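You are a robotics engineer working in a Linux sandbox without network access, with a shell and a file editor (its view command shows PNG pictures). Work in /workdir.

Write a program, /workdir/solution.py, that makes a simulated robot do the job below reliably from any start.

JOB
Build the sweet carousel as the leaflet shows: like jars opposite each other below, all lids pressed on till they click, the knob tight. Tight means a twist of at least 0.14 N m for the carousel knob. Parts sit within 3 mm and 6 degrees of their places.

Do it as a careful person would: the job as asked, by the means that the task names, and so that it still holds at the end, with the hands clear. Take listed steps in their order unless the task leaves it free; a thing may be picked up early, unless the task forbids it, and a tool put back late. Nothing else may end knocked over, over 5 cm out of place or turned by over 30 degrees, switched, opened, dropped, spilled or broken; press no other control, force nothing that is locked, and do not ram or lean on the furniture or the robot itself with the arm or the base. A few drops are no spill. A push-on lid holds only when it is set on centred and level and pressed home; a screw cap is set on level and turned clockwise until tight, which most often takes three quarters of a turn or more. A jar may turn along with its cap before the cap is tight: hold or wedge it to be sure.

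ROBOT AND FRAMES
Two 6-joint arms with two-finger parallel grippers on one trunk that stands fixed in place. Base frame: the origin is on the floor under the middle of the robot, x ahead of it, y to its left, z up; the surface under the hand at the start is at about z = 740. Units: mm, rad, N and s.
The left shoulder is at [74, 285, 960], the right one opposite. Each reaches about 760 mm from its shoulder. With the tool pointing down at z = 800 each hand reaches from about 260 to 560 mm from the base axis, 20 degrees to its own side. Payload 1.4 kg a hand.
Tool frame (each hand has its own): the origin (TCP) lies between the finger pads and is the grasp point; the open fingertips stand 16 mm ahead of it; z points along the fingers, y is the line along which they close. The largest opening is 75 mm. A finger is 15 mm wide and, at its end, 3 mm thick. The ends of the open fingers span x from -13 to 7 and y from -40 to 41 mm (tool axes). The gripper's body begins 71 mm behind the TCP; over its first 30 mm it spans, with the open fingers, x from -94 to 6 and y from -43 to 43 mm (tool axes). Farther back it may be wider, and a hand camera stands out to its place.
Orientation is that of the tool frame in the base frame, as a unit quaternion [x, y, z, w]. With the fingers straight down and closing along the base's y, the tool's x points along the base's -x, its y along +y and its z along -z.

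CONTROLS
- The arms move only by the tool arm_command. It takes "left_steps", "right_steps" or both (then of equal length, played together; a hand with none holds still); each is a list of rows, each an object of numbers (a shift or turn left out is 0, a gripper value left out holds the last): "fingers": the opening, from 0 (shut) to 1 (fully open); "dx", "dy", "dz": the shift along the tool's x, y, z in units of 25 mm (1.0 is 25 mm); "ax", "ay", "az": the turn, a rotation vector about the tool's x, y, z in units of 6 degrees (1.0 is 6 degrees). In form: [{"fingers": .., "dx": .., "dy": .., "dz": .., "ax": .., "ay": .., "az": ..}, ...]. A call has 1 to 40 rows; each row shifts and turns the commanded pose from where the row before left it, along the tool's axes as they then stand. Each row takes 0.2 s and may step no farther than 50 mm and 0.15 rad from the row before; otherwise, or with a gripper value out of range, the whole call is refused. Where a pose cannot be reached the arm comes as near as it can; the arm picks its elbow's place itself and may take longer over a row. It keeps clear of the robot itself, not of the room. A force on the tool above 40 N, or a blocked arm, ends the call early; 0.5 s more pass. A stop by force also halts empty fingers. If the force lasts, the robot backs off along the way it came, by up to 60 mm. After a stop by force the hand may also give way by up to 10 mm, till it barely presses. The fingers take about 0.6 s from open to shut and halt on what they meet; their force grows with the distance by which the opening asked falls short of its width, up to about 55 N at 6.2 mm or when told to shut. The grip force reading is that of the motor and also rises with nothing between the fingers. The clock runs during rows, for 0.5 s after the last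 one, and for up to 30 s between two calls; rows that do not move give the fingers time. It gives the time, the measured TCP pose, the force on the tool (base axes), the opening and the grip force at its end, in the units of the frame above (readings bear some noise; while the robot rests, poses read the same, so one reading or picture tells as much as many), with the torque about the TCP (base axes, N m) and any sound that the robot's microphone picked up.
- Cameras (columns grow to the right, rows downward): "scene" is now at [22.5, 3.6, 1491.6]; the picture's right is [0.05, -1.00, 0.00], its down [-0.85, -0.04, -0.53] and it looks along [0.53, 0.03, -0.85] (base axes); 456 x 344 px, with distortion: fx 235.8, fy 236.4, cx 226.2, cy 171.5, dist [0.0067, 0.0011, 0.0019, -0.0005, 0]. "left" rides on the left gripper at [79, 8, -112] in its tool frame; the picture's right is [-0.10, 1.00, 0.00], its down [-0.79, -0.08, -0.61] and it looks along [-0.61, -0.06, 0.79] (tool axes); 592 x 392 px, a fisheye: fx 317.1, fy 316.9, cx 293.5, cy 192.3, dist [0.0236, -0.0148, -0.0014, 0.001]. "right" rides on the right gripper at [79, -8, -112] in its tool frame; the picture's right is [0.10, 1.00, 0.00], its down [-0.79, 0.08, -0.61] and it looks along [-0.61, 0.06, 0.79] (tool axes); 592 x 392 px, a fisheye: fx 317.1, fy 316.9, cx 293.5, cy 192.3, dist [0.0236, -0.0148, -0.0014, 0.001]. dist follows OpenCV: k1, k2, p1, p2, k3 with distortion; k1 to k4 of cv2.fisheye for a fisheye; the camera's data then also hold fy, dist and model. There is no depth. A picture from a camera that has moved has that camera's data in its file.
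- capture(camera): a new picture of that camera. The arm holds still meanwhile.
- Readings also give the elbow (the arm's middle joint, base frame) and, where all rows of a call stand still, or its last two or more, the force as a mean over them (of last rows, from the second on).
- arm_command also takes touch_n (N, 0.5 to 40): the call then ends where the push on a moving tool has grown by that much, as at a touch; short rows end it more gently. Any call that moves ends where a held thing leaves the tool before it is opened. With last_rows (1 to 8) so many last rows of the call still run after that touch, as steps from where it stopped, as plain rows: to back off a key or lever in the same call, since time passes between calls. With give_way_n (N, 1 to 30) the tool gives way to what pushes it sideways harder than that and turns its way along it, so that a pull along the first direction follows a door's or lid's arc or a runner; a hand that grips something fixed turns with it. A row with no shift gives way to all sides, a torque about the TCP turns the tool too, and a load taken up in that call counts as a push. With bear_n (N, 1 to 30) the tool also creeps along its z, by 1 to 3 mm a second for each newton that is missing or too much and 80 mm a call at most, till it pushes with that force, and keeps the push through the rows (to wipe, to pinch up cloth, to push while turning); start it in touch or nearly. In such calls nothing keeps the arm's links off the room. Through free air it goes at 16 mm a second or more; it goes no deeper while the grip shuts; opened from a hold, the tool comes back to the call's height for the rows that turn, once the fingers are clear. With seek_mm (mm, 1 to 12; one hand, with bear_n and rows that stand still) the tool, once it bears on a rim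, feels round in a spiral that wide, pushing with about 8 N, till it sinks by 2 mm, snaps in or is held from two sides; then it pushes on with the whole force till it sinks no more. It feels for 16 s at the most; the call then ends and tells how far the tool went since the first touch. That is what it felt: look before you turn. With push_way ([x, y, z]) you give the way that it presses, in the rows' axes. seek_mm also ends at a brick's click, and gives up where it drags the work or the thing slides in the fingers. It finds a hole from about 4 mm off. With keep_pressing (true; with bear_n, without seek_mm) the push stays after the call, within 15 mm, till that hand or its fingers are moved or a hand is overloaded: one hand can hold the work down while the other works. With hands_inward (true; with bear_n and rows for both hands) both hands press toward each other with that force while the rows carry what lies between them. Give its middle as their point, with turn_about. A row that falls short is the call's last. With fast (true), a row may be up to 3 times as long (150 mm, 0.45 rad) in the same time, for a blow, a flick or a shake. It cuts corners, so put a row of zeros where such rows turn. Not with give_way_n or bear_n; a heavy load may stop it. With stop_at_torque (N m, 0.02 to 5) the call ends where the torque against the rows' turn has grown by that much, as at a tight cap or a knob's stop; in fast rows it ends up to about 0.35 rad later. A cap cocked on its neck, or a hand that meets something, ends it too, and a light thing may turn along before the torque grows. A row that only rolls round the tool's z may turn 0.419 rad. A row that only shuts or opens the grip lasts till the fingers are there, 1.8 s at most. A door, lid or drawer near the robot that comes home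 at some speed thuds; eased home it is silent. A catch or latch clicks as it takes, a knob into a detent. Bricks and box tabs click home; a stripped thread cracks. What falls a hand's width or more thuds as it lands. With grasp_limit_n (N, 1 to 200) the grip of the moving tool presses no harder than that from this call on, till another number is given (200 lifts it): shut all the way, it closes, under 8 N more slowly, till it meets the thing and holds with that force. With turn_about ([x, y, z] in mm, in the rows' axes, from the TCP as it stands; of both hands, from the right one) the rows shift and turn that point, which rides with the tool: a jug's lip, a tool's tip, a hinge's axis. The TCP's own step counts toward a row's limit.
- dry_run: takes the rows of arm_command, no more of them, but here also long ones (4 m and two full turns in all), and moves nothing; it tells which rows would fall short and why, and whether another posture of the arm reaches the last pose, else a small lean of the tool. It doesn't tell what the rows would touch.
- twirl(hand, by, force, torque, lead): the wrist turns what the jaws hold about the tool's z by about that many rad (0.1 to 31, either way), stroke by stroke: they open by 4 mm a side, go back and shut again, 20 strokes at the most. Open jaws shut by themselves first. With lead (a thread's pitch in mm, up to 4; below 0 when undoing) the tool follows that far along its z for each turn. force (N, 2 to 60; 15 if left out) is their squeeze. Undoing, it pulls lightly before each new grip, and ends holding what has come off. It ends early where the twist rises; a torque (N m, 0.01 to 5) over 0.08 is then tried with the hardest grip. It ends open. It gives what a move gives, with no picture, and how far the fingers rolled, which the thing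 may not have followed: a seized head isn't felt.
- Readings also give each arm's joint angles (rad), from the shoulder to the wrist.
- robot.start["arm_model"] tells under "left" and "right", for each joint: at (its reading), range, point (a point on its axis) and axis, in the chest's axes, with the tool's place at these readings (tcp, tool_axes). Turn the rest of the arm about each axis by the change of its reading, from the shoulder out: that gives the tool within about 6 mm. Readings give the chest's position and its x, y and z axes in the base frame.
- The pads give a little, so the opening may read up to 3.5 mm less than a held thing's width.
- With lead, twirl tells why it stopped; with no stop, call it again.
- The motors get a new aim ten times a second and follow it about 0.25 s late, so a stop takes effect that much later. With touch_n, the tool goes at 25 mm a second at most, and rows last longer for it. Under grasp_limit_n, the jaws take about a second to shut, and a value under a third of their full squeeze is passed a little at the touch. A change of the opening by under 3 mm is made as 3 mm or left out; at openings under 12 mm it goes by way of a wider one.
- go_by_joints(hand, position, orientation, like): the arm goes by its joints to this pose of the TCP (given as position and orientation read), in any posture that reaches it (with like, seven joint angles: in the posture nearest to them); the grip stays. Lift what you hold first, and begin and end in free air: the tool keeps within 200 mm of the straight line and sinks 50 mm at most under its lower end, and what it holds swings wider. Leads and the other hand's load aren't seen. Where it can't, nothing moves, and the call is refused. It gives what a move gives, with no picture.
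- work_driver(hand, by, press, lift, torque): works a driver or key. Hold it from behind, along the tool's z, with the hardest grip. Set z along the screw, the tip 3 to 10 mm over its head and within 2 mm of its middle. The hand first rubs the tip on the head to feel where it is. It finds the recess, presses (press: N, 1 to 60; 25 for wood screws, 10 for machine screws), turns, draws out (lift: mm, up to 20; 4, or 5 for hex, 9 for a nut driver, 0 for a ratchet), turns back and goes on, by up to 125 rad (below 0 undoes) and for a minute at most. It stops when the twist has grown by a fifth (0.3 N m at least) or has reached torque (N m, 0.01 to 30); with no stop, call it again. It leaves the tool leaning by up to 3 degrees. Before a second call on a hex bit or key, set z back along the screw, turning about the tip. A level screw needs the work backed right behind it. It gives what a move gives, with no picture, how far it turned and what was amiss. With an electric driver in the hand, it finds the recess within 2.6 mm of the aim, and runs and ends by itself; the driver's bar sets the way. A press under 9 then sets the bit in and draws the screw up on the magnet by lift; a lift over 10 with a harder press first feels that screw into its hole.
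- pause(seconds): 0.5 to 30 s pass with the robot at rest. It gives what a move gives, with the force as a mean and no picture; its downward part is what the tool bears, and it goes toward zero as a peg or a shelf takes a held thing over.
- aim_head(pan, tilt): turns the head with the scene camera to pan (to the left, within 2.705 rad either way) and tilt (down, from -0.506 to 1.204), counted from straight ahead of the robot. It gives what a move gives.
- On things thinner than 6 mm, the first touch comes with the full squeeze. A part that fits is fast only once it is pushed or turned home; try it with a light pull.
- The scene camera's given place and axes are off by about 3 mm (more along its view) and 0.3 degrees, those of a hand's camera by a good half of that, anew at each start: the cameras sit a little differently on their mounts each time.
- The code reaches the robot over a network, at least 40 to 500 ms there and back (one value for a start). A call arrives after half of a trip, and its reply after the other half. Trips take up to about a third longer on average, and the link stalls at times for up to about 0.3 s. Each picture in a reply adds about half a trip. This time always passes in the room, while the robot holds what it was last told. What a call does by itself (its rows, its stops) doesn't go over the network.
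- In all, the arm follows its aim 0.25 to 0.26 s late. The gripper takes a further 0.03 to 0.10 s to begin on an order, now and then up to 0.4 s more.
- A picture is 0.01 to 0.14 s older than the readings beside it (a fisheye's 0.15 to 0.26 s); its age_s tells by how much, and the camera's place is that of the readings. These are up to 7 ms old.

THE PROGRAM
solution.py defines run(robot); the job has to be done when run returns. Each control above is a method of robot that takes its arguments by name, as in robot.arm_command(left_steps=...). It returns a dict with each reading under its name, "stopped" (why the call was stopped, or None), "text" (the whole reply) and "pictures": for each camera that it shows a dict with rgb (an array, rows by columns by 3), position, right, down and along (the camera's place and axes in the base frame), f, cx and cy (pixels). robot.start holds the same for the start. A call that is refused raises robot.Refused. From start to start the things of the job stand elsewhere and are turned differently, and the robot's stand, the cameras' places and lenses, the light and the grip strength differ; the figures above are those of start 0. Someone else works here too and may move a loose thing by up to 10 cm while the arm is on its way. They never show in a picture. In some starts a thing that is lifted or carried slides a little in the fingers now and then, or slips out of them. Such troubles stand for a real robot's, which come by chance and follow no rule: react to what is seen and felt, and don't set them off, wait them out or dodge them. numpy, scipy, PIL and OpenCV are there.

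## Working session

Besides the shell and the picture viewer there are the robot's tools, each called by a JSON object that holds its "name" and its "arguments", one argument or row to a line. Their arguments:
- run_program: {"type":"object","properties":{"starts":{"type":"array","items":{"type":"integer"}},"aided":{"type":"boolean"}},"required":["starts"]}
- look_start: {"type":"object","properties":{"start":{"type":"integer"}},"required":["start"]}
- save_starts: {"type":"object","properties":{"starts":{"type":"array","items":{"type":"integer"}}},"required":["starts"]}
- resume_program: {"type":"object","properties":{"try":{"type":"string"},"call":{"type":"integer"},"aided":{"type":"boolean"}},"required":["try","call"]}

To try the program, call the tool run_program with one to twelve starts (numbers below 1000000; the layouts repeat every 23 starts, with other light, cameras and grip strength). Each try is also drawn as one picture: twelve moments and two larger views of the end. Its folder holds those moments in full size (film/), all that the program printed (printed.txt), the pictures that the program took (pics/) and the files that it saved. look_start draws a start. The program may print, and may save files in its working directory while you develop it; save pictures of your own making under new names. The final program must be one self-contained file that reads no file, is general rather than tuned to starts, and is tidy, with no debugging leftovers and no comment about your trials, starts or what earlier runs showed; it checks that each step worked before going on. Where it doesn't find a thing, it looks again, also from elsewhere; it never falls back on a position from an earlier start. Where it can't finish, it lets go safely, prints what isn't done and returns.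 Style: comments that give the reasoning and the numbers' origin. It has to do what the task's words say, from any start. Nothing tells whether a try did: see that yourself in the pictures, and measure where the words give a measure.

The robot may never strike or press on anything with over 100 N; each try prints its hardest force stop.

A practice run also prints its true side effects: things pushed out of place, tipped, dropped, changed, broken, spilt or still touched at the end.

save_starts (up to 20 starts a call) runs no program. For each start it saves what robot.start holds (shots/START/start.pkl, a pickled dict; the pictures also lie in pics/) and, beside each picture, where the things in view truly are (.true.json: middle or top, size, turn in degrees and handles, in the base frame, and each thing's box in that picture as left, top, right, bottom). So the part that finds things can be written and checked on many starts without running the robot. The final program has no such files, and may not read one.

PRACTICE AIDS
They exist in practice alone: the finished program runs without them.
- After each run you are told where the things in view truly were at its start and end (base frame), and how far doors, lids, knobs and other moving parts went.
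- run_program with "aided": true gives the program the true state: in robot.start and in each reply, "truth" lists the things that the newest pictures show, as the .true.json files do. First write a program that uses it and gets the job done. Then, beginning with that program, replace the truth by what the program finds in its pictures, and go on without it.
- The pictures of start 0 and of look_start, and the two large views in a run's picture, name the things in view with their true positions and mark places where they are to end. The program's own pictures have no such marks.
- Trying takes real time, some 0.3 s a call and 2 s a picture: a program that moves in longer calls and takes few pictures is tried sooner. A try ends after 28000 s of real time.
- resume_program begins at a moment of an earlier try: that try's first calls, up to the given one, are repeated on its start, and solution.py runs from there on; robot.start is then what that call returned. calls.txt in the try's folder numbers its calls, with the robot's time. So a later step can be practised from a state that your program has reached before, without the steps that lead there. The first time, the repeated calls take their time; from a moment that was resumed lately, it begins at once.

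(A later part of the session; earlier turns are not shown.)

```bash
cd /workdir && wc -l src/*.py && cat src/e_world.py
```

```text
   170 src/a_base.py
   303 src/b_parts.py
   300 src/c_vision.py
   298 src/d_arm.py
   362 src/e_world.py
   243 src/f_plan.py
   409 src/g_hands.py
   512 src/h_job.py
  2597 total


# ---------------------------------------------------------------- the table, its parts and the cameras

# Parts that can't be mistaken come first, so that they rule out look-alikes: a lid for a washer, a label for the knob.
SEARCH_ORDER = ("large tier", "small tier", "foot", "blue lid", "grape jar", "lemon jar", "mint jar", "white lid",
                "washer", "knob", "sleeve")


class World:
    def __init__(self, robot):
        self.robot, self.belief = robot, Belief()
        self.arms = {hand: Arm(robot, self.belief, hand) for hand in SIDE}
        self.head = Node(self.belief, None, camera_frame(robot.start["pictures"]["scene"]), np.zeros(6))
        self.scene = Node(self.belief, self.head, np.eye(4), play(3, 5, .3, .3))
        self.parts = []
        self.area = np.zeros((1, 3))        # the sides of the parts' first hull, under which there surely is table
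        self.ghosts = []                    # finds (kind, camera, pose) that another view did not bear out
        self.upset = False                  # whether anything has happened that may have toppled a part
        self.easels = []                    # their poses
        self.easel_planes = []              # for each of their bodies, the planes that bound it
        eye = self.head.pose()
        # The head starts out turned to the work.
        self.middle = eye[:3, 3] + eye[:3, 2] * (TABLE - eye[2, 3]) / eye[2, 2]

    def named(self, name):
        return [part for part in self.parts if part.name == name]

    def add(self, name):
        self.parts.append(Part(self.belief, name))
        return self.parts[-1]

    def shoot(self, camera):
        picture = self.robot.capture(camera=camera)["pictures"][camera]
        if camera == "scene":
            self.head.local = camera_frame(picture)
            return Shot(picture, self.scene)
        arm = self.arms[camera]
        # A picture is older than the place that comes with it, so it is of use only if the arm has stopped rocking.
        for _ in range(3):
            if np.linalg.norm(rotvec((invert(arm.read_pose @ arm.mount) @ camera_frame(picture))[:3, :3])) > .3 * DEG:
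                arm.read(self.robot.pause(seconds=.5))
                picture = self.robot.capture(camera=camera)["pictures"][camera]
        # The picture's data give the tool's axes to more digits than the readings do.
        tool_axes = (camera_frame(picture) @ invert(arm.mount))[:3, :3]
        arm.set_joints(inverse(camera, frame(arm.read_pose[:3, 3], tool_axes)))
        shot = Shot(picture, arm.camera)
        finger = np.array([(7, 0, 16), (7, 3, 16), (-9, 0, 16), (7, 23, -55), (7, 23, -70), (7, 0, -70), (-68, 0, -62)])
        shapes = [(1, (finger + [0, arm.opening / 2, 0]) * [1, side, 1]) for side in (1, -1)]
        shapes += [(2, [(7, y, z) for y in (-55, 0, 55) for z in (-60, -130)] + [(-68, y, -60) for y in (-40, 40)])]
        for mark, corners in shapes:
            hull = cv2.convexHull(shot.pixels(apply(invert(arm.camera.local), corners)).astype(np.int32))
            cv2.fillConvexPoly(shot.blocked, hull, mark)
        shot.blocked = cv2.dilate(shot.blocked, np.ones((11, 11), np.uint8))
        return shot

    def loose(self, part):
        """Whether it stands on the table with nothing on it, or only a lid that has clicked."""
        return part.parent is None and not any(other.parent is part and not other.clicked for other in self.parts)

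    def on_table(self):
        return [part for part in self.parts if self.loose(part) and not part.lost]

    def seen(self, part):
        return part.sighting is not None and part.sighting.share > 0

    def seen_well(self, part, shot):
        """Against the clutter of the carousel, the head's camera can be sure of nothing smaller than a tier."""
        return self.seen(part) and (shot.camera is not self.scene or bool(part.kind.pockets))

    def missed(self, part):
        """Whether the newest picture should have shown the part, but did not."""
        return part.sighting is not None and part.sighting.share == 0

    def lose(self, part):
        """The part isn't where it was believed to be; it will be looked for on the table."""
        for other in self.parts:
            if other.parent is part and not other.clicked:
                self.lose(other)
        part.reset(None, frame([*part.place()[:2], TABLE]), play(10))
        self.ghosts += [part.origin] if part.origin else []
        part.lost, part.fitted, part.seat, part.origin = True, False, None, None

    def outside(self, places):
        """About how far these places lie outside the area in which the parts were first found."""
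        return (places[:, :2] @ self.area[:, :2].T + self.area[:, 2]).max(1)

    def note_easels(self, shots):
        self.easels = find_easels(shots, self.middle)
        self.easel_planes = [ConvexHull(apply(T, body)).equations for T in self.easels for body in EASEL_BODIES]

    def easel_room(self, blobs):
        """How far each blob is from the easels. Their place is known only to 6 mm, so an overlap of up to that much
        counts as a tight squeeze, and does not bar a narrow gap."""
        room = np.full(len(blobs), 1e3)
        for planes in self.easel_planes:
            extent = blobs[:, 3:] @ [np.hypot(planes[:, 0], planes[:, 1]), abs(planes[:, 2]), np.ones(len(planes))]
            room = np.minimum(room, (blobs[:, :3] @ planes[:, :3].T + planes[:, 3] - extent).max(1))
        return room + np.interp(room, (-6, 5), (8, 0))

    def behind_easels(self, eye, places):
        """Which of these places are hidden by an easel, so that all that shows there is a drawing on the leaflet."""
        behind = np.zeros(len(places), bool)
        for corners in (apply(T, EASEL) for T in self.easels):
            planes = ConvexHull(np.vstack([corners, eye + 9 * (corners - eye)])).equations
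            behind |= ((places + 10 * UP) @ planes[:, :3].T + planes[:, 3]).max(1) < -4
        return behind

    def arms_in(self, shot):
        """Balls for the arms that may hide things in this picture."""
        return np.vstack([np.vstack(arm.balls(arm.pose(), arm.opening)) + [0, 0, 0, 4]
                          for arm in self.arms.values() if arm.camera is not shot.camera])

    def outlines(self, shot, parts, edges=None):
        """The unhidden outline of each of these parts, or of other edges of theirs."""
        eye = shot.camera.pose()[:3, 3]
        poses = {part: part.pose() for part in self.parts if not part.lost}
        balls, lines = self.arms_in(shot), {}
        for part in parts:
            T = poses[part]
            line = outline(edges or part.kind.edges, apply(invert(T), eye))
            if part.parent:
                # Off the table, a white part may show against the still whiter leaflet.
                line.mix[(line.mix > 0).all(1)] = 0
            elif self.loose(part):
                # In a shadow, fainter edges have to do.
                line.mix[:] /= shot.light(T[:3, 3])
            # Others are grown by a millimetre, as an edge right beside theirs is spoilt; the part itself is shrunk.
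            near = [(other, pose, -1.5 if other is part else 1) for other, pose in poses.items()
                    if np.linalg.norm(np.cross(pose[:3, 3] - eye, unit(T[:3, 3] - eye))) < 330]
            clear = ~hidden(eye, apply(T, line.points), near, balls)
            lines[part] = Outline(*(column[clear] for column in line))
        return lines

    def look(self, camera):
        """Takes a picture and lets every part that shows in it correct the belief."""
        shot = self.shoot(camera)
        tipping = shot.camera.motion()[3:5]
        if np.trace(tipping @ self.belief.cov @ tipping.T) > DEG ** 2:
            # While the camera's own pose is vague, one wrong edge would mislead. A first pass trusts each part little.
            shot.accuracy = 12 * MODEL_ACCURACY
            self.match_all(shot)
            shot.accuracy = MODEL_ACCURACY
        self.match_all(shot)
        for part in self.on_table():
            # A miss counts where at least 30 px of outline should have shown.
            doubted = self.missed(part) and part.sighting.length > 30 and shot.overlooks(part.place())
            part.credit = min(3, part.credit + self.seen(part) - doubted)
            part.origin = part.origin if part.credit < 2 else None
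            if doubted and part.credit <= 0:
                self.lose(part)
        for a, b in itertools.combinations(self.on_table(), 2):
            # Two parts can't be in one spot, so one of them has been matched to the other's edges.
            if not a.lost and not b.lost and apart(a.middle(), b.middle()) < max(a.kind.radius, b.kind.radius):
                self.lose(min(a, b, key=lambda part: (part.credit, self.seen(part) and part.sighting.share)))
        self.search(shot)
        for part in self.parts:
            if part.lies() and len(part.kind.solids) > 1 and self.seen(part) and camera != "scene":
                self.tell_ends(shot, part)
        return shot

    def tell_ends(self, shot, part):
        """A lying part fits nearly as well end for end: of a jar, only the faint glass tells where the neck is."""
        ways = [part.local, end_for_end(part.kind, part.local)]
        for i, sign in enumerate((1, -1)):
            part.local = ways[i]
            doubt = np.diag(first_doubt(part.kind, ways[i]) ** 2)
            seen = fit_outline(shot, ways[i], self.outlines(shot, [part])[part], doubt)
            ways[i] = part.local = ways[i] @ nudge(seen.step) if seen and i else ways[i]
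            line = self.outlines(shot, [part], part.kind.glass)[part]
            uv, normal, length, _ = shot.trace(ways[i], line)
            shows = shot.shows(uv)
            if shows.any():
                part.way_round += sign * length[shows] @ shot.edge_strength(uv[shows], normal[shows], line.mix[shows])
        part.local = ways[0]
        if part.way_round < 0:
            part.reset(None, ways[1], first_doubt(part.kind, ways[1]) / 2)
            part.way_round *= -1

    def match_all(self, shot):
        for part in self.parts:
            part.sighting = None
        to_camera = invert(shot.camera.pose())
        ahead = [part for part in self.parts if not part.lost and apply(to_camera, part.place())[2] > -60]
        # What a tier carries can't be looked for till it is known how the tier is turned.
        for tier in [part for part in ahead if part.spin_unknown()]:
            self.match_anew(shot, tier)
        lines = self.outlines(shot, [part for part in ahead if part.sighting is None
                                     and not any(host.spin_unknown() for host in part.chain())])

        def clearness(part):
            uv, _, length, _ = shot.trace(part.pose(), lines[part])
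            return (length * shot.shows(uv) * lines[part].mix.any(1)).sum() / (1 + len(part.kind.pockets))

        # The clearest go first: each match narrows the search for the next.
        for part in sorted((part for part in lines if len(lines[part].points) >= 10), key=clearness, reverse=True):
            self.match(shot, part, lines[part])

    def doubts(self, part):
        """Ever wider covariances for how a part may have moved unnoticed."""
        if isinstance(part.parent, Arm):
            # A held part can shift and swivel between the pads, but only within their plane.
            modes = adjoint(invert(part.local) @ frame([0, 0, 8]))[:, [0, 2, 4]] * [2.5, 2.5, 4 * DEG]
            return [size * modes @ modes.T for size in (0, 1, 9)]
        # A tier's broad rim also tells whether the whole carousel has shifted.
        movable = self.loose(part) or part.kind.pockets
        return [np.diag(part.table_play(across) ** 2) for across in ((0, 7) if movable else (0,))]

    def match(self, shot, part, line):
        """Fits a part's outline where it is believed to be, and if that suits badly, as if it had been moved."""
        mapping, doubts, best = part.motion_against(shot.camera), self.doubts(part), None
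        held = part.parent is shot.camera.parent
        for i, doubt in enumerate(doubts):
            seen = fit_outline(shot, part.pose(), line, mapping @ self.belief.cov @ mapping.T + doubt, held)
            if seen is None:
                break
            part.sighting = seen._replace(share=0)
            # A part that has moved must match better to be believed. The surprise is a chi-square of few degrees.
            least = max(.8, best[0].share + .25) if best else .62 if i or part.lies() else .45
            if seen.share > least and seen.surprise < (25 if i + 1 == len(doubts) else 14):
                best = seen, doubt
            # A short piece of outline would soon find some other edge to match, except in the camera's own fingers.
            short = seen.length < (150 if part.seat else 50) and not held
            if best and best[0].share > .75 or short:
                break
        if best:
            part.sighting, base = best[0], part.chain()[-1]
            self.belief.cov[base.states, base.states] += best[1]
            self.belief.learn(mapping, part.sighting.information, part.sighting.pull)

    def match_anew(self, shot, part):
        """Matches a part of which it isn't known how it is turned: a tier first by its rim alone."""
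        line = self.outlines(shot, [part])[part]
        if part.kind.pockets:
            self.match(shot, part, Outline(*(column[line.edge < 3] for column in line)))
            if self.missed(part) or not self.find_spin(shot, part):
                return
            line = self.outlines(shot, [part])[part]
        self.match(shot, part, line)

    def find_spin(self, shot, tier):
        """Fits a tier's pockets and what stands in them at turns 12 degrees apart, to half a pocket's spacing either
        way. True if one turn suits clearly better than the others."""
        mapping = tier.motion_against(shot.camera)
        family = [part for part in self.parts if tier in part.chain()]
        half, tries = np.pi / len(tier.kind.pockets), []
        for angle in np.linspace(-half, half, int(half / (6 * DEG)) + 1):
            cov = mapping @ self.belief.cov @ mapping.T
            cov[5], cov[:, 5] = 0, 0
            cov[5, 5] = (2.5 * DEG) ** 2
            with tier.turned(angle):
                pieces = []
                for part, line in self.outlines(shot, family).items():
                    line = moved(line, invert(tier.pose()) @ part.pose())
                    pieces.append([column[(line.edge > 2) | (part is not tier)] for column in line])
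                seen = fit_outline(shot, tier.pose(), Outline(*map(np.concatenate, zip(*pieces))), cov)
            # Short outlines match by chance, so 30 px are counted against each.
            tries.append((seen.share * seen.length / (seen.length + 30), angle + seen.step[5]) if seen else (0, angle))
        share, angle = max(tries)
        clear = share > np.median([share for share, _ in tries]) + .15
        if clear:
            tier.spin_by(angle, 2)
        return clear

    def jostle(self, part, spun=4):
        """After a touch, this part and those that bear it may sit anywhere within their play."""
        *seated, base = part.chain()
        for part in seated:
            part.settle(play(0, spun=spun * bool(part.kind.pockets)))
        self.belief.loosen(base, play(.5))

    def centred(self, part, seat):
        """A held part has gone into its seat, so it stands within a millimetre of the seat's middle."""
        self.belief.loosen(part, play(2))
        self.belief.learn(part.motion_against(seat.host)[:2], np.eye(2), apply(invert(part.pose()), seat.place())[:2])

    def table_colour(self, shot, middle):
        """The median colour of the table top around a place; the parts cover too little of it to matter."""
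        uv = shot.project(grid(middle, 180, 12))
        uv = uv[shot.shows(uv)]
        if len(uv) > 30:
            colour = np.median(shot.sample(shot.image, uv), 0)
            # White can be no brighter than 255, and must still stand out from a table in glare.
            return colour * min(1, 140 / colour.max())

    def search(self, shot):
        """Looks in this picture for parts that were never found, or that are not where they were."""
        for name in SEARCH_ORDER:
            strays = [part for part in self.named(name) if self.loose(part) and (part.lost or self.missed(part))]
            unknown = KINDS[name].count - len(self.named(name))
            if not strays and not unknown:
                continue
            # Someone else moves a thing by 100 mm at the most; a lost one may be anywhere among the others.
            anywhere = unknown or any(part.lost for part in strays)
            middle = self.middle if anywhere else np.r_[np.mean([part.place()[:2] for part in strays], 0), TABLE]
            places = grid(middle, 750 if anywhere else 125 + max(apart(part.place(), middle) for part in strays), 3)
            reach = np.min([apart(places, shoulder(hand)) for hand in SIDE], 0)
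            likely = (reach < 800) & (reach > 120) & (self.outside(places) < (999 if unknown else 130))
            likely &= shot.overlooks(places) & ~self.behind_easels(shot.camera.place(), places)
            colour = self.table_colour(shot, middle)
            if colour is None or not likely.any():
                continue
            found = self.discover(shot, KINDS[name], places[likely], colour, strays)
            # What falls over comes to rest within a few hands' widths.
            likely &= np.any([apart(places, part.place()) < 280 for part in strays], 0)
            if self.upset and KINDS[name].toppled and likely.any():
                found += self.discover(shot, KINDS[name], places[likely], colour, strays, toppled=True)
            if self.upset and name in UPTURNED and likely.any():
                found += self.discover(shot, UPTURNED[name], places[likely], colour, strays)
            taken = []
            for _, kind, T in sorted(found, key=lambda entry: -entry[0]):
                place = T[:3, 3]
                if any(apart(place, at) < 45 and abs(T[2, 2] - up) > .5 for at, up in taken) or any(
                        kind is other and camera is shot.camera and abs(T - pose)[:3, 2:].dot([20, 1]).max() < 15
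                        for other, camera, pose in self.ghosts):
                    continue
                nearest = min(strays, key=lambda part: apart(part.place(), place), default=None)
                if nearest and (apart(nearest.place(), place) < 125 or not unknown and nearest.lost):
                    strays.remove(nearest)
                elif unknown:
                    nearest, unknown = self.add(name), unknown - 1
                else:
                    continue
                taken.append((place, T[2, 2]))
                nearest.reset(None, T, 2 * first_doubt(kind, T))
                nearest.kind, nearest.origin = kind, (kind, shot.camera, T)
                nearest.lost, nearest.credit, nearest.way_round = False, 1, 0.0
                self.match_anew(shot, nearest)

    def discover(self, shot, kind, places, colour, strays, toppled=False):
        """Poses in which the picture shows a part of this kind that no known part accounts for: (score, kind, pose)."""
        eye, balls = shot.camera.place(), self.arms_in(shot)
        known = [(part, part.pose(), 1) for part in self.parts if not part.lost and part not in strays]
        found = []
        for score, place, T in candidates(shot, kind, places, colour, toppled):
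            patch = apply(T, [kind.patch[0] * (not toppled), 0, kind.patch[1]])
            if hidden(eye, eye + (1 if toppled else 2) * (patch - eye)[None], known, balls)[0] or any(
                    pose[2, 3] < TABLE + 20 and apart(pose[:3, 3], place) < part.kind.radius + kind.radius - 6
                    for part, pose, _ in known):
                continue
            # A thing on the table has table around it, which a lamp's glare makes up to 2.6 times as bright.
            uv = shot.project(place + (kind.radius + 16 + 20 * toppled) * ray(np.arange(24) * 15 * DEG))
            ring = shot.sample(shot.image, uv) / colour
            around = tinted(ring, (0, 360, 0, .5, 2.6), shot.light(place)).mean()
            plain = tinted(ring, (0, 360, 0, .5, 1.6)).mean()
            line = outline(kind.edges, apply(invert(T), eye))
            line.mix[:] /= shot.light(place)
            used = (toppled | (line.edge < 3)) & ~hidden(eye, apply(T, line.points), known, balls)
            doubt = first_doubt(kind, T) * [1, 1, 1, 1, 1, 0] + (not toppled) * play(0, .5)
            seen = fit_outline(shot, T, Outline(*(column[used] for column in line)), np.diag(doubt ** 2))
            if seen and seen.share > .6 and around > .4:
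                # A lying part has more ways to fit by chance, which is counted against it.
                found.append((score + seen.share + (around + plain) / 4 - .1 * toppled, kind,
                              T @ nudge(seen.step * (toppled | (np.arange(6) < 2)))))
        return found


def first_doubt(kind, T):
    """How far off a part may be from the pose in which the search has come upon it."""
    if tilt(T) > 45 * DEG:
        return np.array([kind.toppled[1] / 10, 3, 3, 6 * DEG, kind.toppled[1] / 2 * DEG, 0])
    return play(3, spun=20 * bool(kind.pockets))
```

```bash
cd /workdir && cat src/c_vision.py
```

```text
# ---------------------------------------------------------------- pictures

# No single picture of a part is trusted beyond the accuracy of the part's model.
MODEL_ACCURACY = play(.15, .15, .3, .2)


def camera_frame(picture):
    u, _, v = np.linalg.svd(np.array([picture["right"], picture["down"], picture["along"]], float).T)
    return frame(picture["position"], u @ v)


class Shot:
    """One picture with its lens. blocked marks the pixels that the camera's own gripper covers."""

    def __init__(self, picture, camera):
        self.camera = camera
        self.image = np.asarray(picture["rgb"], np.float32)
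        self.focal = np.array([picture["f"], picture.get("fy", picture["f"])])
        self.centre = np.array([picture["cx"], picture["cy"]])
        self.lens = np.r_[picture.get("dist", ()), np.zeros(5)]
        self.fisheye = picture.get("model") == "fisheye"
        self.size = np.array(self.image.shape[1::-1])
        self.blocked = np.zeros(self.image.shape[:2], np.uint8)
        self.accuracy = MODEL_ACCURACY
        smooth = cv2.GaussianBlur(self.image, (0, 0), 1.3 if self.fisheye else .8)
        self.slopes = [cv2.Sobel(smooth, cv2.CV_32F, 1 - i, i) / 8 for i in (0, 1)]
        # A median over about three times a jar's width takes the small parts out of the picture.
        self.backdrop = np.float32(cv2.medianBlur(np.uint8(self.image), 121 if self.fisheye else 41))

    def pixels(self, X):
        """Pixels of points given in the camera's frame (OpenCV's two lens models)."""
        k = self.lens
        if self.fisheye:
            r = np.hypot(X[..., 0], X[..., 1]) + 1e-9
            t = np.arctan2(r, X[..., 2])
            flat = X[..., :2] * (t * np.polyval([k[3], k[2], k[1], k[0], 1], t * t) / r)[..., None]
        else:
            x, y = (X[..., i] / np.maximum(X[..., 2], 1e-3) for i in (0, 1))
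            r2 = x * x + y * y
            grow = np.polyval([k[4], k[1], k[0], 1], r2)
            flat = np.stack([x * grow + 2 * k[2] * x * y + k[3] * (r2 + 2 * x * x),
                             y * grow + 2 * k[3] * x * y + k[2] * (r2 + 2 * y * y)], -1)
        return flat * self.focal + self.centre

    def project(self, points):
        return self.pixels(apply(invert(self.camera.pose()), points))

    def overlooks(self, places):
        """Whether it looks down on these places by over 20 degrees. A flatter view confuses height with distance."""
        eye = self.camera.place()
        return eye[2] - TABLE > np.tan(20 * DEG) * apart(places, eye)

    def shows(self, uv, fingers_too=True):
        inside = ((uv > 3) & (uv < self.size - 4)).all(-1)
        u, v = np.moveaxis(np.clip(uv, 0, self.size - 1).astype(int), -1, 0)
        return inside & (self.blocked[v, u] < (1 if fingers_too else 2))

    @staticmethod
    def sample(image, uv):
        flat = np.pad(uv.reshape(-1, 2), ((0, -(uv.size // 2) % 256), (0, 0))).astype(np.float32).reshape(-1, 256, 2)
        values = cv2.remap(image, flat, None, cv2.INTER_CUBIC, borderMode=cv2.BORDER_REPLICATE)
        return values.reshape(-1, 3)[:uv.size // 2].reshape(*uv.shape[:-1], 3)

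    def trace(self, T, line):
        """For an outline at pose T: its pixels, their outward normals, the length of edge (px) that each stands for,
        and how each pixel moves (2x6) with the part's six errors."""
        to_camera = invert(self.camera.pose()) @ T
        X = apply(to_camera, line.points)
        uv = self.pixels(X)
        rate = np.stack([self.pixels(X + .1 * axis) - uv for axis in to_camera[:3, :3].T], -1) / .1
        tangent, outward = (np.einsum("nij,nj->ni", rate, v) for v in (line.along, line.outward))
        normal = unit(tangent[:, ::-1] * [1, -1])
        normal *= np.sign((normal * outward).sum(1))[:, None]
        rate = np.concatenate([rate, np.cross(line.points[:, None], rate)], -1)
        return np.where(X[:, 2:] > 20, uv, -99), normal, np.linalg.norm(tangent, axis=1) * line.length, rate

    def light(self, places):
        """How much of the usual light is on the table at these places: its grey is about 100, or 45 in deep shadow."""
        return np.clip(self.sample(self.backdrop, self.project(places)).mean(-1) / 100, .45, 1)

    def edge_strength(self, uv, normal, mix):
        """From -1 to 1: how well the picture's slope at each pixel suits an edge with this normal."""
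        across = -sum(self.sample(self.slopes[i], uv) * normal[..., i:i + 1] for i in (0, 1))
        # Slopes of 10 grey levels a pixel are clear edges; an edge of unknown sign counts for less.
        return np.where(mix.any(-1), np.tanh((across * mix).sum(-1) / 10), np.tanh(abs(across).mean(-1) / 10) - .3)

    def edge_offsets(self, uv, normal, mix, reach):
        """How far along its normal each edge point truly lies (px, to a tenth or so), and the contrast there."""
        steps = np.arange(-reach - 1, reach + 1.01, .5)
        across = uv[:, None] + steps[:, None] * normal[:, None]
        tangent = (normal[:, ::-1] * [1, -1])[:, None]
        profile = sum(self.sample(self.image, across + k * tangent) for k in (-1, 0, 1)) / 3
        fall = profile[:, :-4] + profile[:, 1:-3] - profile[:, 3:-1] - profile[:, 4:]
        fall = np.where(mix.any(1)[:, None], (fall * mix[:, None]).sum(2), abs(fall).mean(2))
        steps = steps[2:-2]
        peak = (fall[:, 1:-1] >= fall[:, :-2]) & (fall[:, 1:-1] > fall[:, 2:])
        i = 1 + np.argmax(np.where(peak, fall[:, 1:-1], -1) * np.exp(-(steps[1:-1] / reach) ** 2), 1)
        rows = np.arange(len(i))
        a, b, c = (fall[rows, i + k] for k in (-1, 0, 1))
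        return steps[i] + np.clip(.25 * (a - c) / np.minimum(a - 2 * b + c, -1e-3), -.5, .5), b * peak[rows, i - 1]


def hidden(eye, points, parts, balls):
    """Which points are hidden from the eye by these parts, these balls (x, y, z, radius) or the robot's plate."""
    distance = np.linalg.norm(points - eye, axis=1)[:, None]
    ways = (points - eye) / distance
    along = ways @ (balls[:, :3] - eye).T
    miss = ((balls[:, :3] - eye) ** 2).sum(1) - along ** 2
    covered = ((miss < balls[:, 3] ** 2) & (along > 0) & (along < distance)).any(1)
    crossing = eye + ways * (PLATE[2] - eye[2]) / (ways[:, 2:] + 1e-9)
    on_plate = (crossing[:, 0] < PLATE[0] + 6) & (abs(crossing[:, 1]) < PLATE[1] + 6)
    covered |= on_plate & (eye[2] > PLATE[2]) & (points[:, 2] < PLATE[2])
    for part, T, margin in parts:
        e, d = (eye - T[:3, 3]) @ T[:3, :3], ways @ T[:3, :3] + 1e-9
        radius, bottom, top = (np.array(part.kind.solids) + [margin, -margin, margin]).T
        a, b = (d[:, :2] ** 2).sum(1)[:, None], (d[:, :2] @ e[:2])[:, None]
        root = b * b - a * (e[:2] @ e[:2] - radius ** 2)
        half = np.sqrt(np.maximum(root, 0))
        caps = np.sort([(bottom - e[2]) / d[:, 2:], (top - e[2]) / d[:, 2:]], 0)
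        enter, leave = np.maximum((-b - half) / a, caps[0]), np.minimum((half - b) / a, caps[1])
        covered |= ((root > 0) & (enter < leave) & (leave > 0) & (enter < distance - 3)).any(1)
    return covered


# step: the part's six errors; share: the part of the visible outline that was found; length: of that outline (px).
Sighting = namedtuple("Sighting", "step information pull share length surprise")


def fit_outline(shot, T, line, cov, held=False):
    """Fits an outline, believed at pose T with covariance cov, to the picture. None if too little of it shows."""

    def solve(information, pull):
        return cov @ np.linalg.solve(np.eye(6) + information @ cov, pull)

    uv, normal, length, rate = shot.trace(T, line)
    shows = shot.shows(uv, not held)
    if shows.sum() < 10 or length[shows].sum() < 16:
        return None

    # First the outline is tried on a grid of poses, up to three standard deviations along each way in which its
    # errors move it across itself. The grid is 1.5 px fine, or coarser if that would take over 4000 poses.
    some = np.flatnonzero(shows)[::1 + shows.sum() // 70]
    variances, ways = np.linalg.eigh(cov)
    root = ways * np.sqrt(np.maximum(variances, 0))
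    _, sizes, modes = np.linalg.svd(np.einsum("ni,nij->nj", normal[some], rate[some]) @ root / np.sqrt(len(some)))
    grids = (np.floor(3 * sizes / fine) for fine in 1.5 * 1.2 ** np.arange(60))
    counts = next(n for n in grids if (2 * n + 1).prod() < 4000)
    tries = np.stack(np.meshgrid(*(np.arange(-n, n + 1) * 3 / (n + .5) for n in counts)), -1).reshape(-1, 6)
    odds = (tries ** 2).sum(1)
    steps = tries[odds < 13] @ modes @ root.T
    tried = uv[some] + np.einsum("nij,hj->hni", rate[some], steps)
    score = (shot.edge_strength(tried, normal[some], line.mix[some]) * shot.shows(tried, not held)).mean(1)
    step = steps[np.argmax(score - .012 * odds[odds < 13])]

    # Then each edge point looks for its edge, in ever narrower strips, and the pose follows by least squares.
    for reach in (6, 4, 3, 2, 2) if shot.fisheye else (3, 2, 2):
        uv, normal, length, rate = shot.trace(T @ nudge(step), line)
        shows = shot.shows(uv, not held)
        if shows.sum() < 10:
            return None
        offset, contrast = shot.edge_offsets(uv[shows], normal[shows], line.mix[shows], reach)
        rows = np.einsum("ni,nij->nj", normal[shows], rate[shows])
        signed = line.mix[shows].any(1)
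        # Points scatter by about 0.4 px, and those nearer than 3 px to each other share their noise.
        weight = (np.clip(contrast / 30, 0, 1) ** 2 * np.minimum(length[shows] / 3, 1) * np.where(signed, 1, .4)
                  / (1 + (offset / (reach / 3)) ** 2) ** 2 / .4 ** 2)
        # Blur and sharpening make a whole outline look up to 0.2 px too wide or narrow; that is averaged out.
        weights = np.diag(weight) - np.outer(weight, weight) / (weight.sum() + 1 / .2 ** 2)
        information, pull = rows.T @ weights @ rows, rows.T @ weights @ (offset + rows @ step)
        damping = np.linalg.inv(np.eye(6) + information * shot.accuracy ** 2)
        information, pull = damping @ information, damping @ pull
        step = solve(information, pull)
    counted = length[shows] * np.where(signed, 1, .3)
    found = (abs(offset) < 1) & (contrast > 10)
    surprise = step @ (pull - information @ step)
    return Sighting(step, information, pull, counted[found].sum() / counted.sum(), counted.sum(), surprise)


def tinted(colours, tint, light=1):
    """Which of these colours (relative to the table top's) suit a kind's tint, in this much of the usual light."""
    hue, saturation, value = cv2.cvtColor(np.float32(np.maximum(colours, 0))[None], cv2.COLOR_RGB2HSV)[0].T
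    first, last, least, darkest, brightest = tint
    # Kinds without a colour of their own must be nearly grey.
    right = ((hue - first) % 360 <= last - first) & (saturation > least) if least else saturation < .33
    return right & (value > darkest * light) & (value < brightest)


def candidates(shot, kind, places, table_colour, toppled):
    """Poses at these places on the table in which the picture shows a kind's colour and outline, with their scores."""
    eye = shot.camera.place()
    out, up = (0, 1.8 * kind.grip[0]) if toppled else kind.patch
    uv = shot.project(places + out * ray(bearing(eye - places)) + up * UP)
    suits = tinted(shot.sample(shot.image, uv) / table_colour, kind.tint, shot.light(places))
    places = places[shot.shows(uv) & suits]
    if not len(places):
        return []
    # The parts are round, so one outline, turned toward the camera, does for all places. One that has fallen over
    # needs an outline for each way in which it may point.
    stances = [frame(R=turn(2, angle * DEG)) @ tipped(kind, kind.toppled[0] * DEG)
               for angle in range(0, 360, 15)] if toppled else [np.eye(4)]
    turns = Rotation.from_rotvec(np.outer(bearing(eye - places), UP)).as_matrix()
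    scores, light = np.zeros((len(places), len(stances))), shot.light(places)[:, None, None]
    for i, T in enumerate(stances):
        line = moved(outline(kind.edges, apply(invert(T), [np.median(apart(places, eye)), 0, eye[2] - TABLE])), T)
        some = np.flatnonzero(toppled | (line.edge < 3) & line.mix.any(1))
        some = some[::1 + len(some) // 40]
        if len(some) >= 6:
            uv, ahead, outside = (
                shot.project(places[:, None] + np.einsum("gij,nj->gni", turns, (line.points + by)[some]))
                for by in (0, .2 * line.along, .2 * line.outward))
            normal = unit((ahead - uv)[..., ::-1] * [1, -1])
            normal *= np.sign((normal * (outside - uv)).sum(-1))[..., None]
            scores[:, i] = (shot.edge_strength(uv, normal, line.mix[some] / light) * shot.shows(uv)).mean(1)
    best = []
    while len(best) < kind.count + 6 and scores.max() > (.3 if toppled else .22):
        g, i = np.unravel_index(scores.argmax(), scores.shape)
        best.append((scores[g, i], places[g], frame(places[g], turns[g]) @ stances[i]))
        scores[apart(places, places[g]) < 1.5 * kind.radius + 5] = 0
    return best


def prism(side_view, half_width):
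    return np.array([(x, y, z) for x, z in side_view for y in (-half_width, half_width)], float)


# Two like easels stand behind the parts, one showing the leaflet and one its back. As measured in pictures: the corners
# at the fold, the board's top and the base's end; and the board and the pair of ribs as bodies.
EASEL = prism([(-110, 0), (39, 262), (79, 0)], 210)
EASEL_BODIES = prism([(-110, 0), (39, 262), (42, 260), (-107, 0)], 210), prism([(-110, 0), (5, 202), (68, 0)], 125)


def easel_marks():
    """For an easel's front and for its back: points on its rim, and points within, each with the way in which a
    picture gets lighter there."""
    fold, top, end = EASEL[::2] * [1, 0, 1]
    left, up = ray(np.pi / 2), unit(top - fold)

    def at(to, share, y):
        return fold + share * (to - fold) + y * left

    def rim(to):
        return ([(at(to, 1, y), unit(fold - to)) for y in across]
                + [(at(to, share, 210 * side), -side * left) for share in (.3, .5, .7, .9) for side in (1, -1)])

    across = range(-195, 196, 65)
    # The leaflet has three rows of four drawings, each about 50 mm wide, with white paper between them.
    drawings = [(at(top, row, y + 25 * side), side * left)
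                for row in (.135, .4, .7) for y in range(-150, 151, 100) for side in (1, -1)]
    # The back is plain card, in deep shade at the fold between the ribs.
    shade = [(at(to, .12, y), unit(to - fold)) for to in (top, end) for y in (-80, 0, 80)]
    return (rim(top) + [(at(top, 0, y), up) for y in across], drawings), (rim(top) + rim(end), shade)


def find_easels(shots, middle):
    """The poses of the two easels near this place. The first picture, the head's, proposes some; all of them decide,
    since from above, in dim light, the card hardly stands out from the table."""
    lights = [np.log(cv2.GaussianBlur(shot.image[..., 1], (0, 0), .7 + .7 * shot.fisheye) + 10) for shot in shots]

    def scores(marks, places, angle, band, views=None):
        """How much lighter the pictures are band mm to one side of the marks than to the other: up to 1 a view."""
        total, (points, ways) = 0, np.swapaxes(marks, 0, 1) @ turn(2, angle).T
        for shot, light in zip(shots[:views], lights):
            a, b = (np.float32(shot.project(places[:, None] + points + by * ways)) for by in (band, -band))
            rise = cv2.remap(light, a, None, cv2.INTER_LINEAR) - cv2.remap(light, b, None, cv2.INTER_LINEAR)
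            total += (np.tanh(rise / .3) * shot.shows(a) * shot.shows(b)).mean(1)
        return total

    def refined(rim, inner, place, angle):
        # The last touch is left to the head's picture, of which it is known best from where it was taken.
        for step, band, views in ((6, 9, None), (3, 6, None), (1.5, 4, 1)):
            near, angles = grid(place, 3.5 * step, step), angle + np.arange(-3, 4) * step / 3 * DEG
            found = np.array([scores(rim, near, angle, band, views) for angle in angles])
            i, k = np.unravel_index(found.argmax(), found.shape)
            place, angle = near[k], angles[i]
        return -sum(scores(rim + inner, place[None], angle, band)[0] for band in (6, 15)), frame(place, turn(2, angle))

    def best(rim, inner, places, angles):
        found, options = np.array([scores(rim + inner, places, angle, 15, 1) for angle in angles]), []
        for _ in range(10):
            i, k = np.unravel_index(found.argmax(), found.shape)
            options.append(refined(rim, inner, places[k], angles[i]))
            found[max(i - 1, 0):i + 2, apart(places, places[k]) < 25] = -1
        return cheapest(options)[1]

    # The leaflet roughly faces the head. The other easel, which is harder to make out, stands in a row with it.
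    (front, back), places = easel_marks(), grid(middle, 700, 15)
    places = places[shots[0].shows(shots[0].project(places))]
    leaflet = best(*front, places, bearing(middle) + np.arange(-45, 46, 5) * DEG)
    behind, beside, _ = abs(apply(invert(leaflet), places)).T
    facing = bearing(leaflet[:3, 0]) + np.pi
    return leaflet, best(*back, places[(behind < 250) & (beside > 420)], facing + np.arange(-25, 26, 5) * DEG)


def grid(middle, radius, step):
    """Places on the table within a circle."""
    steps = np.arange(-radius, radius, step)
    places = np.stack(np.meshgrid(steps + middle[0], steps + middle[1], [TABLE]), -1).reshape(-1, 3)
    return places[apart(places, middle) < radius]
```

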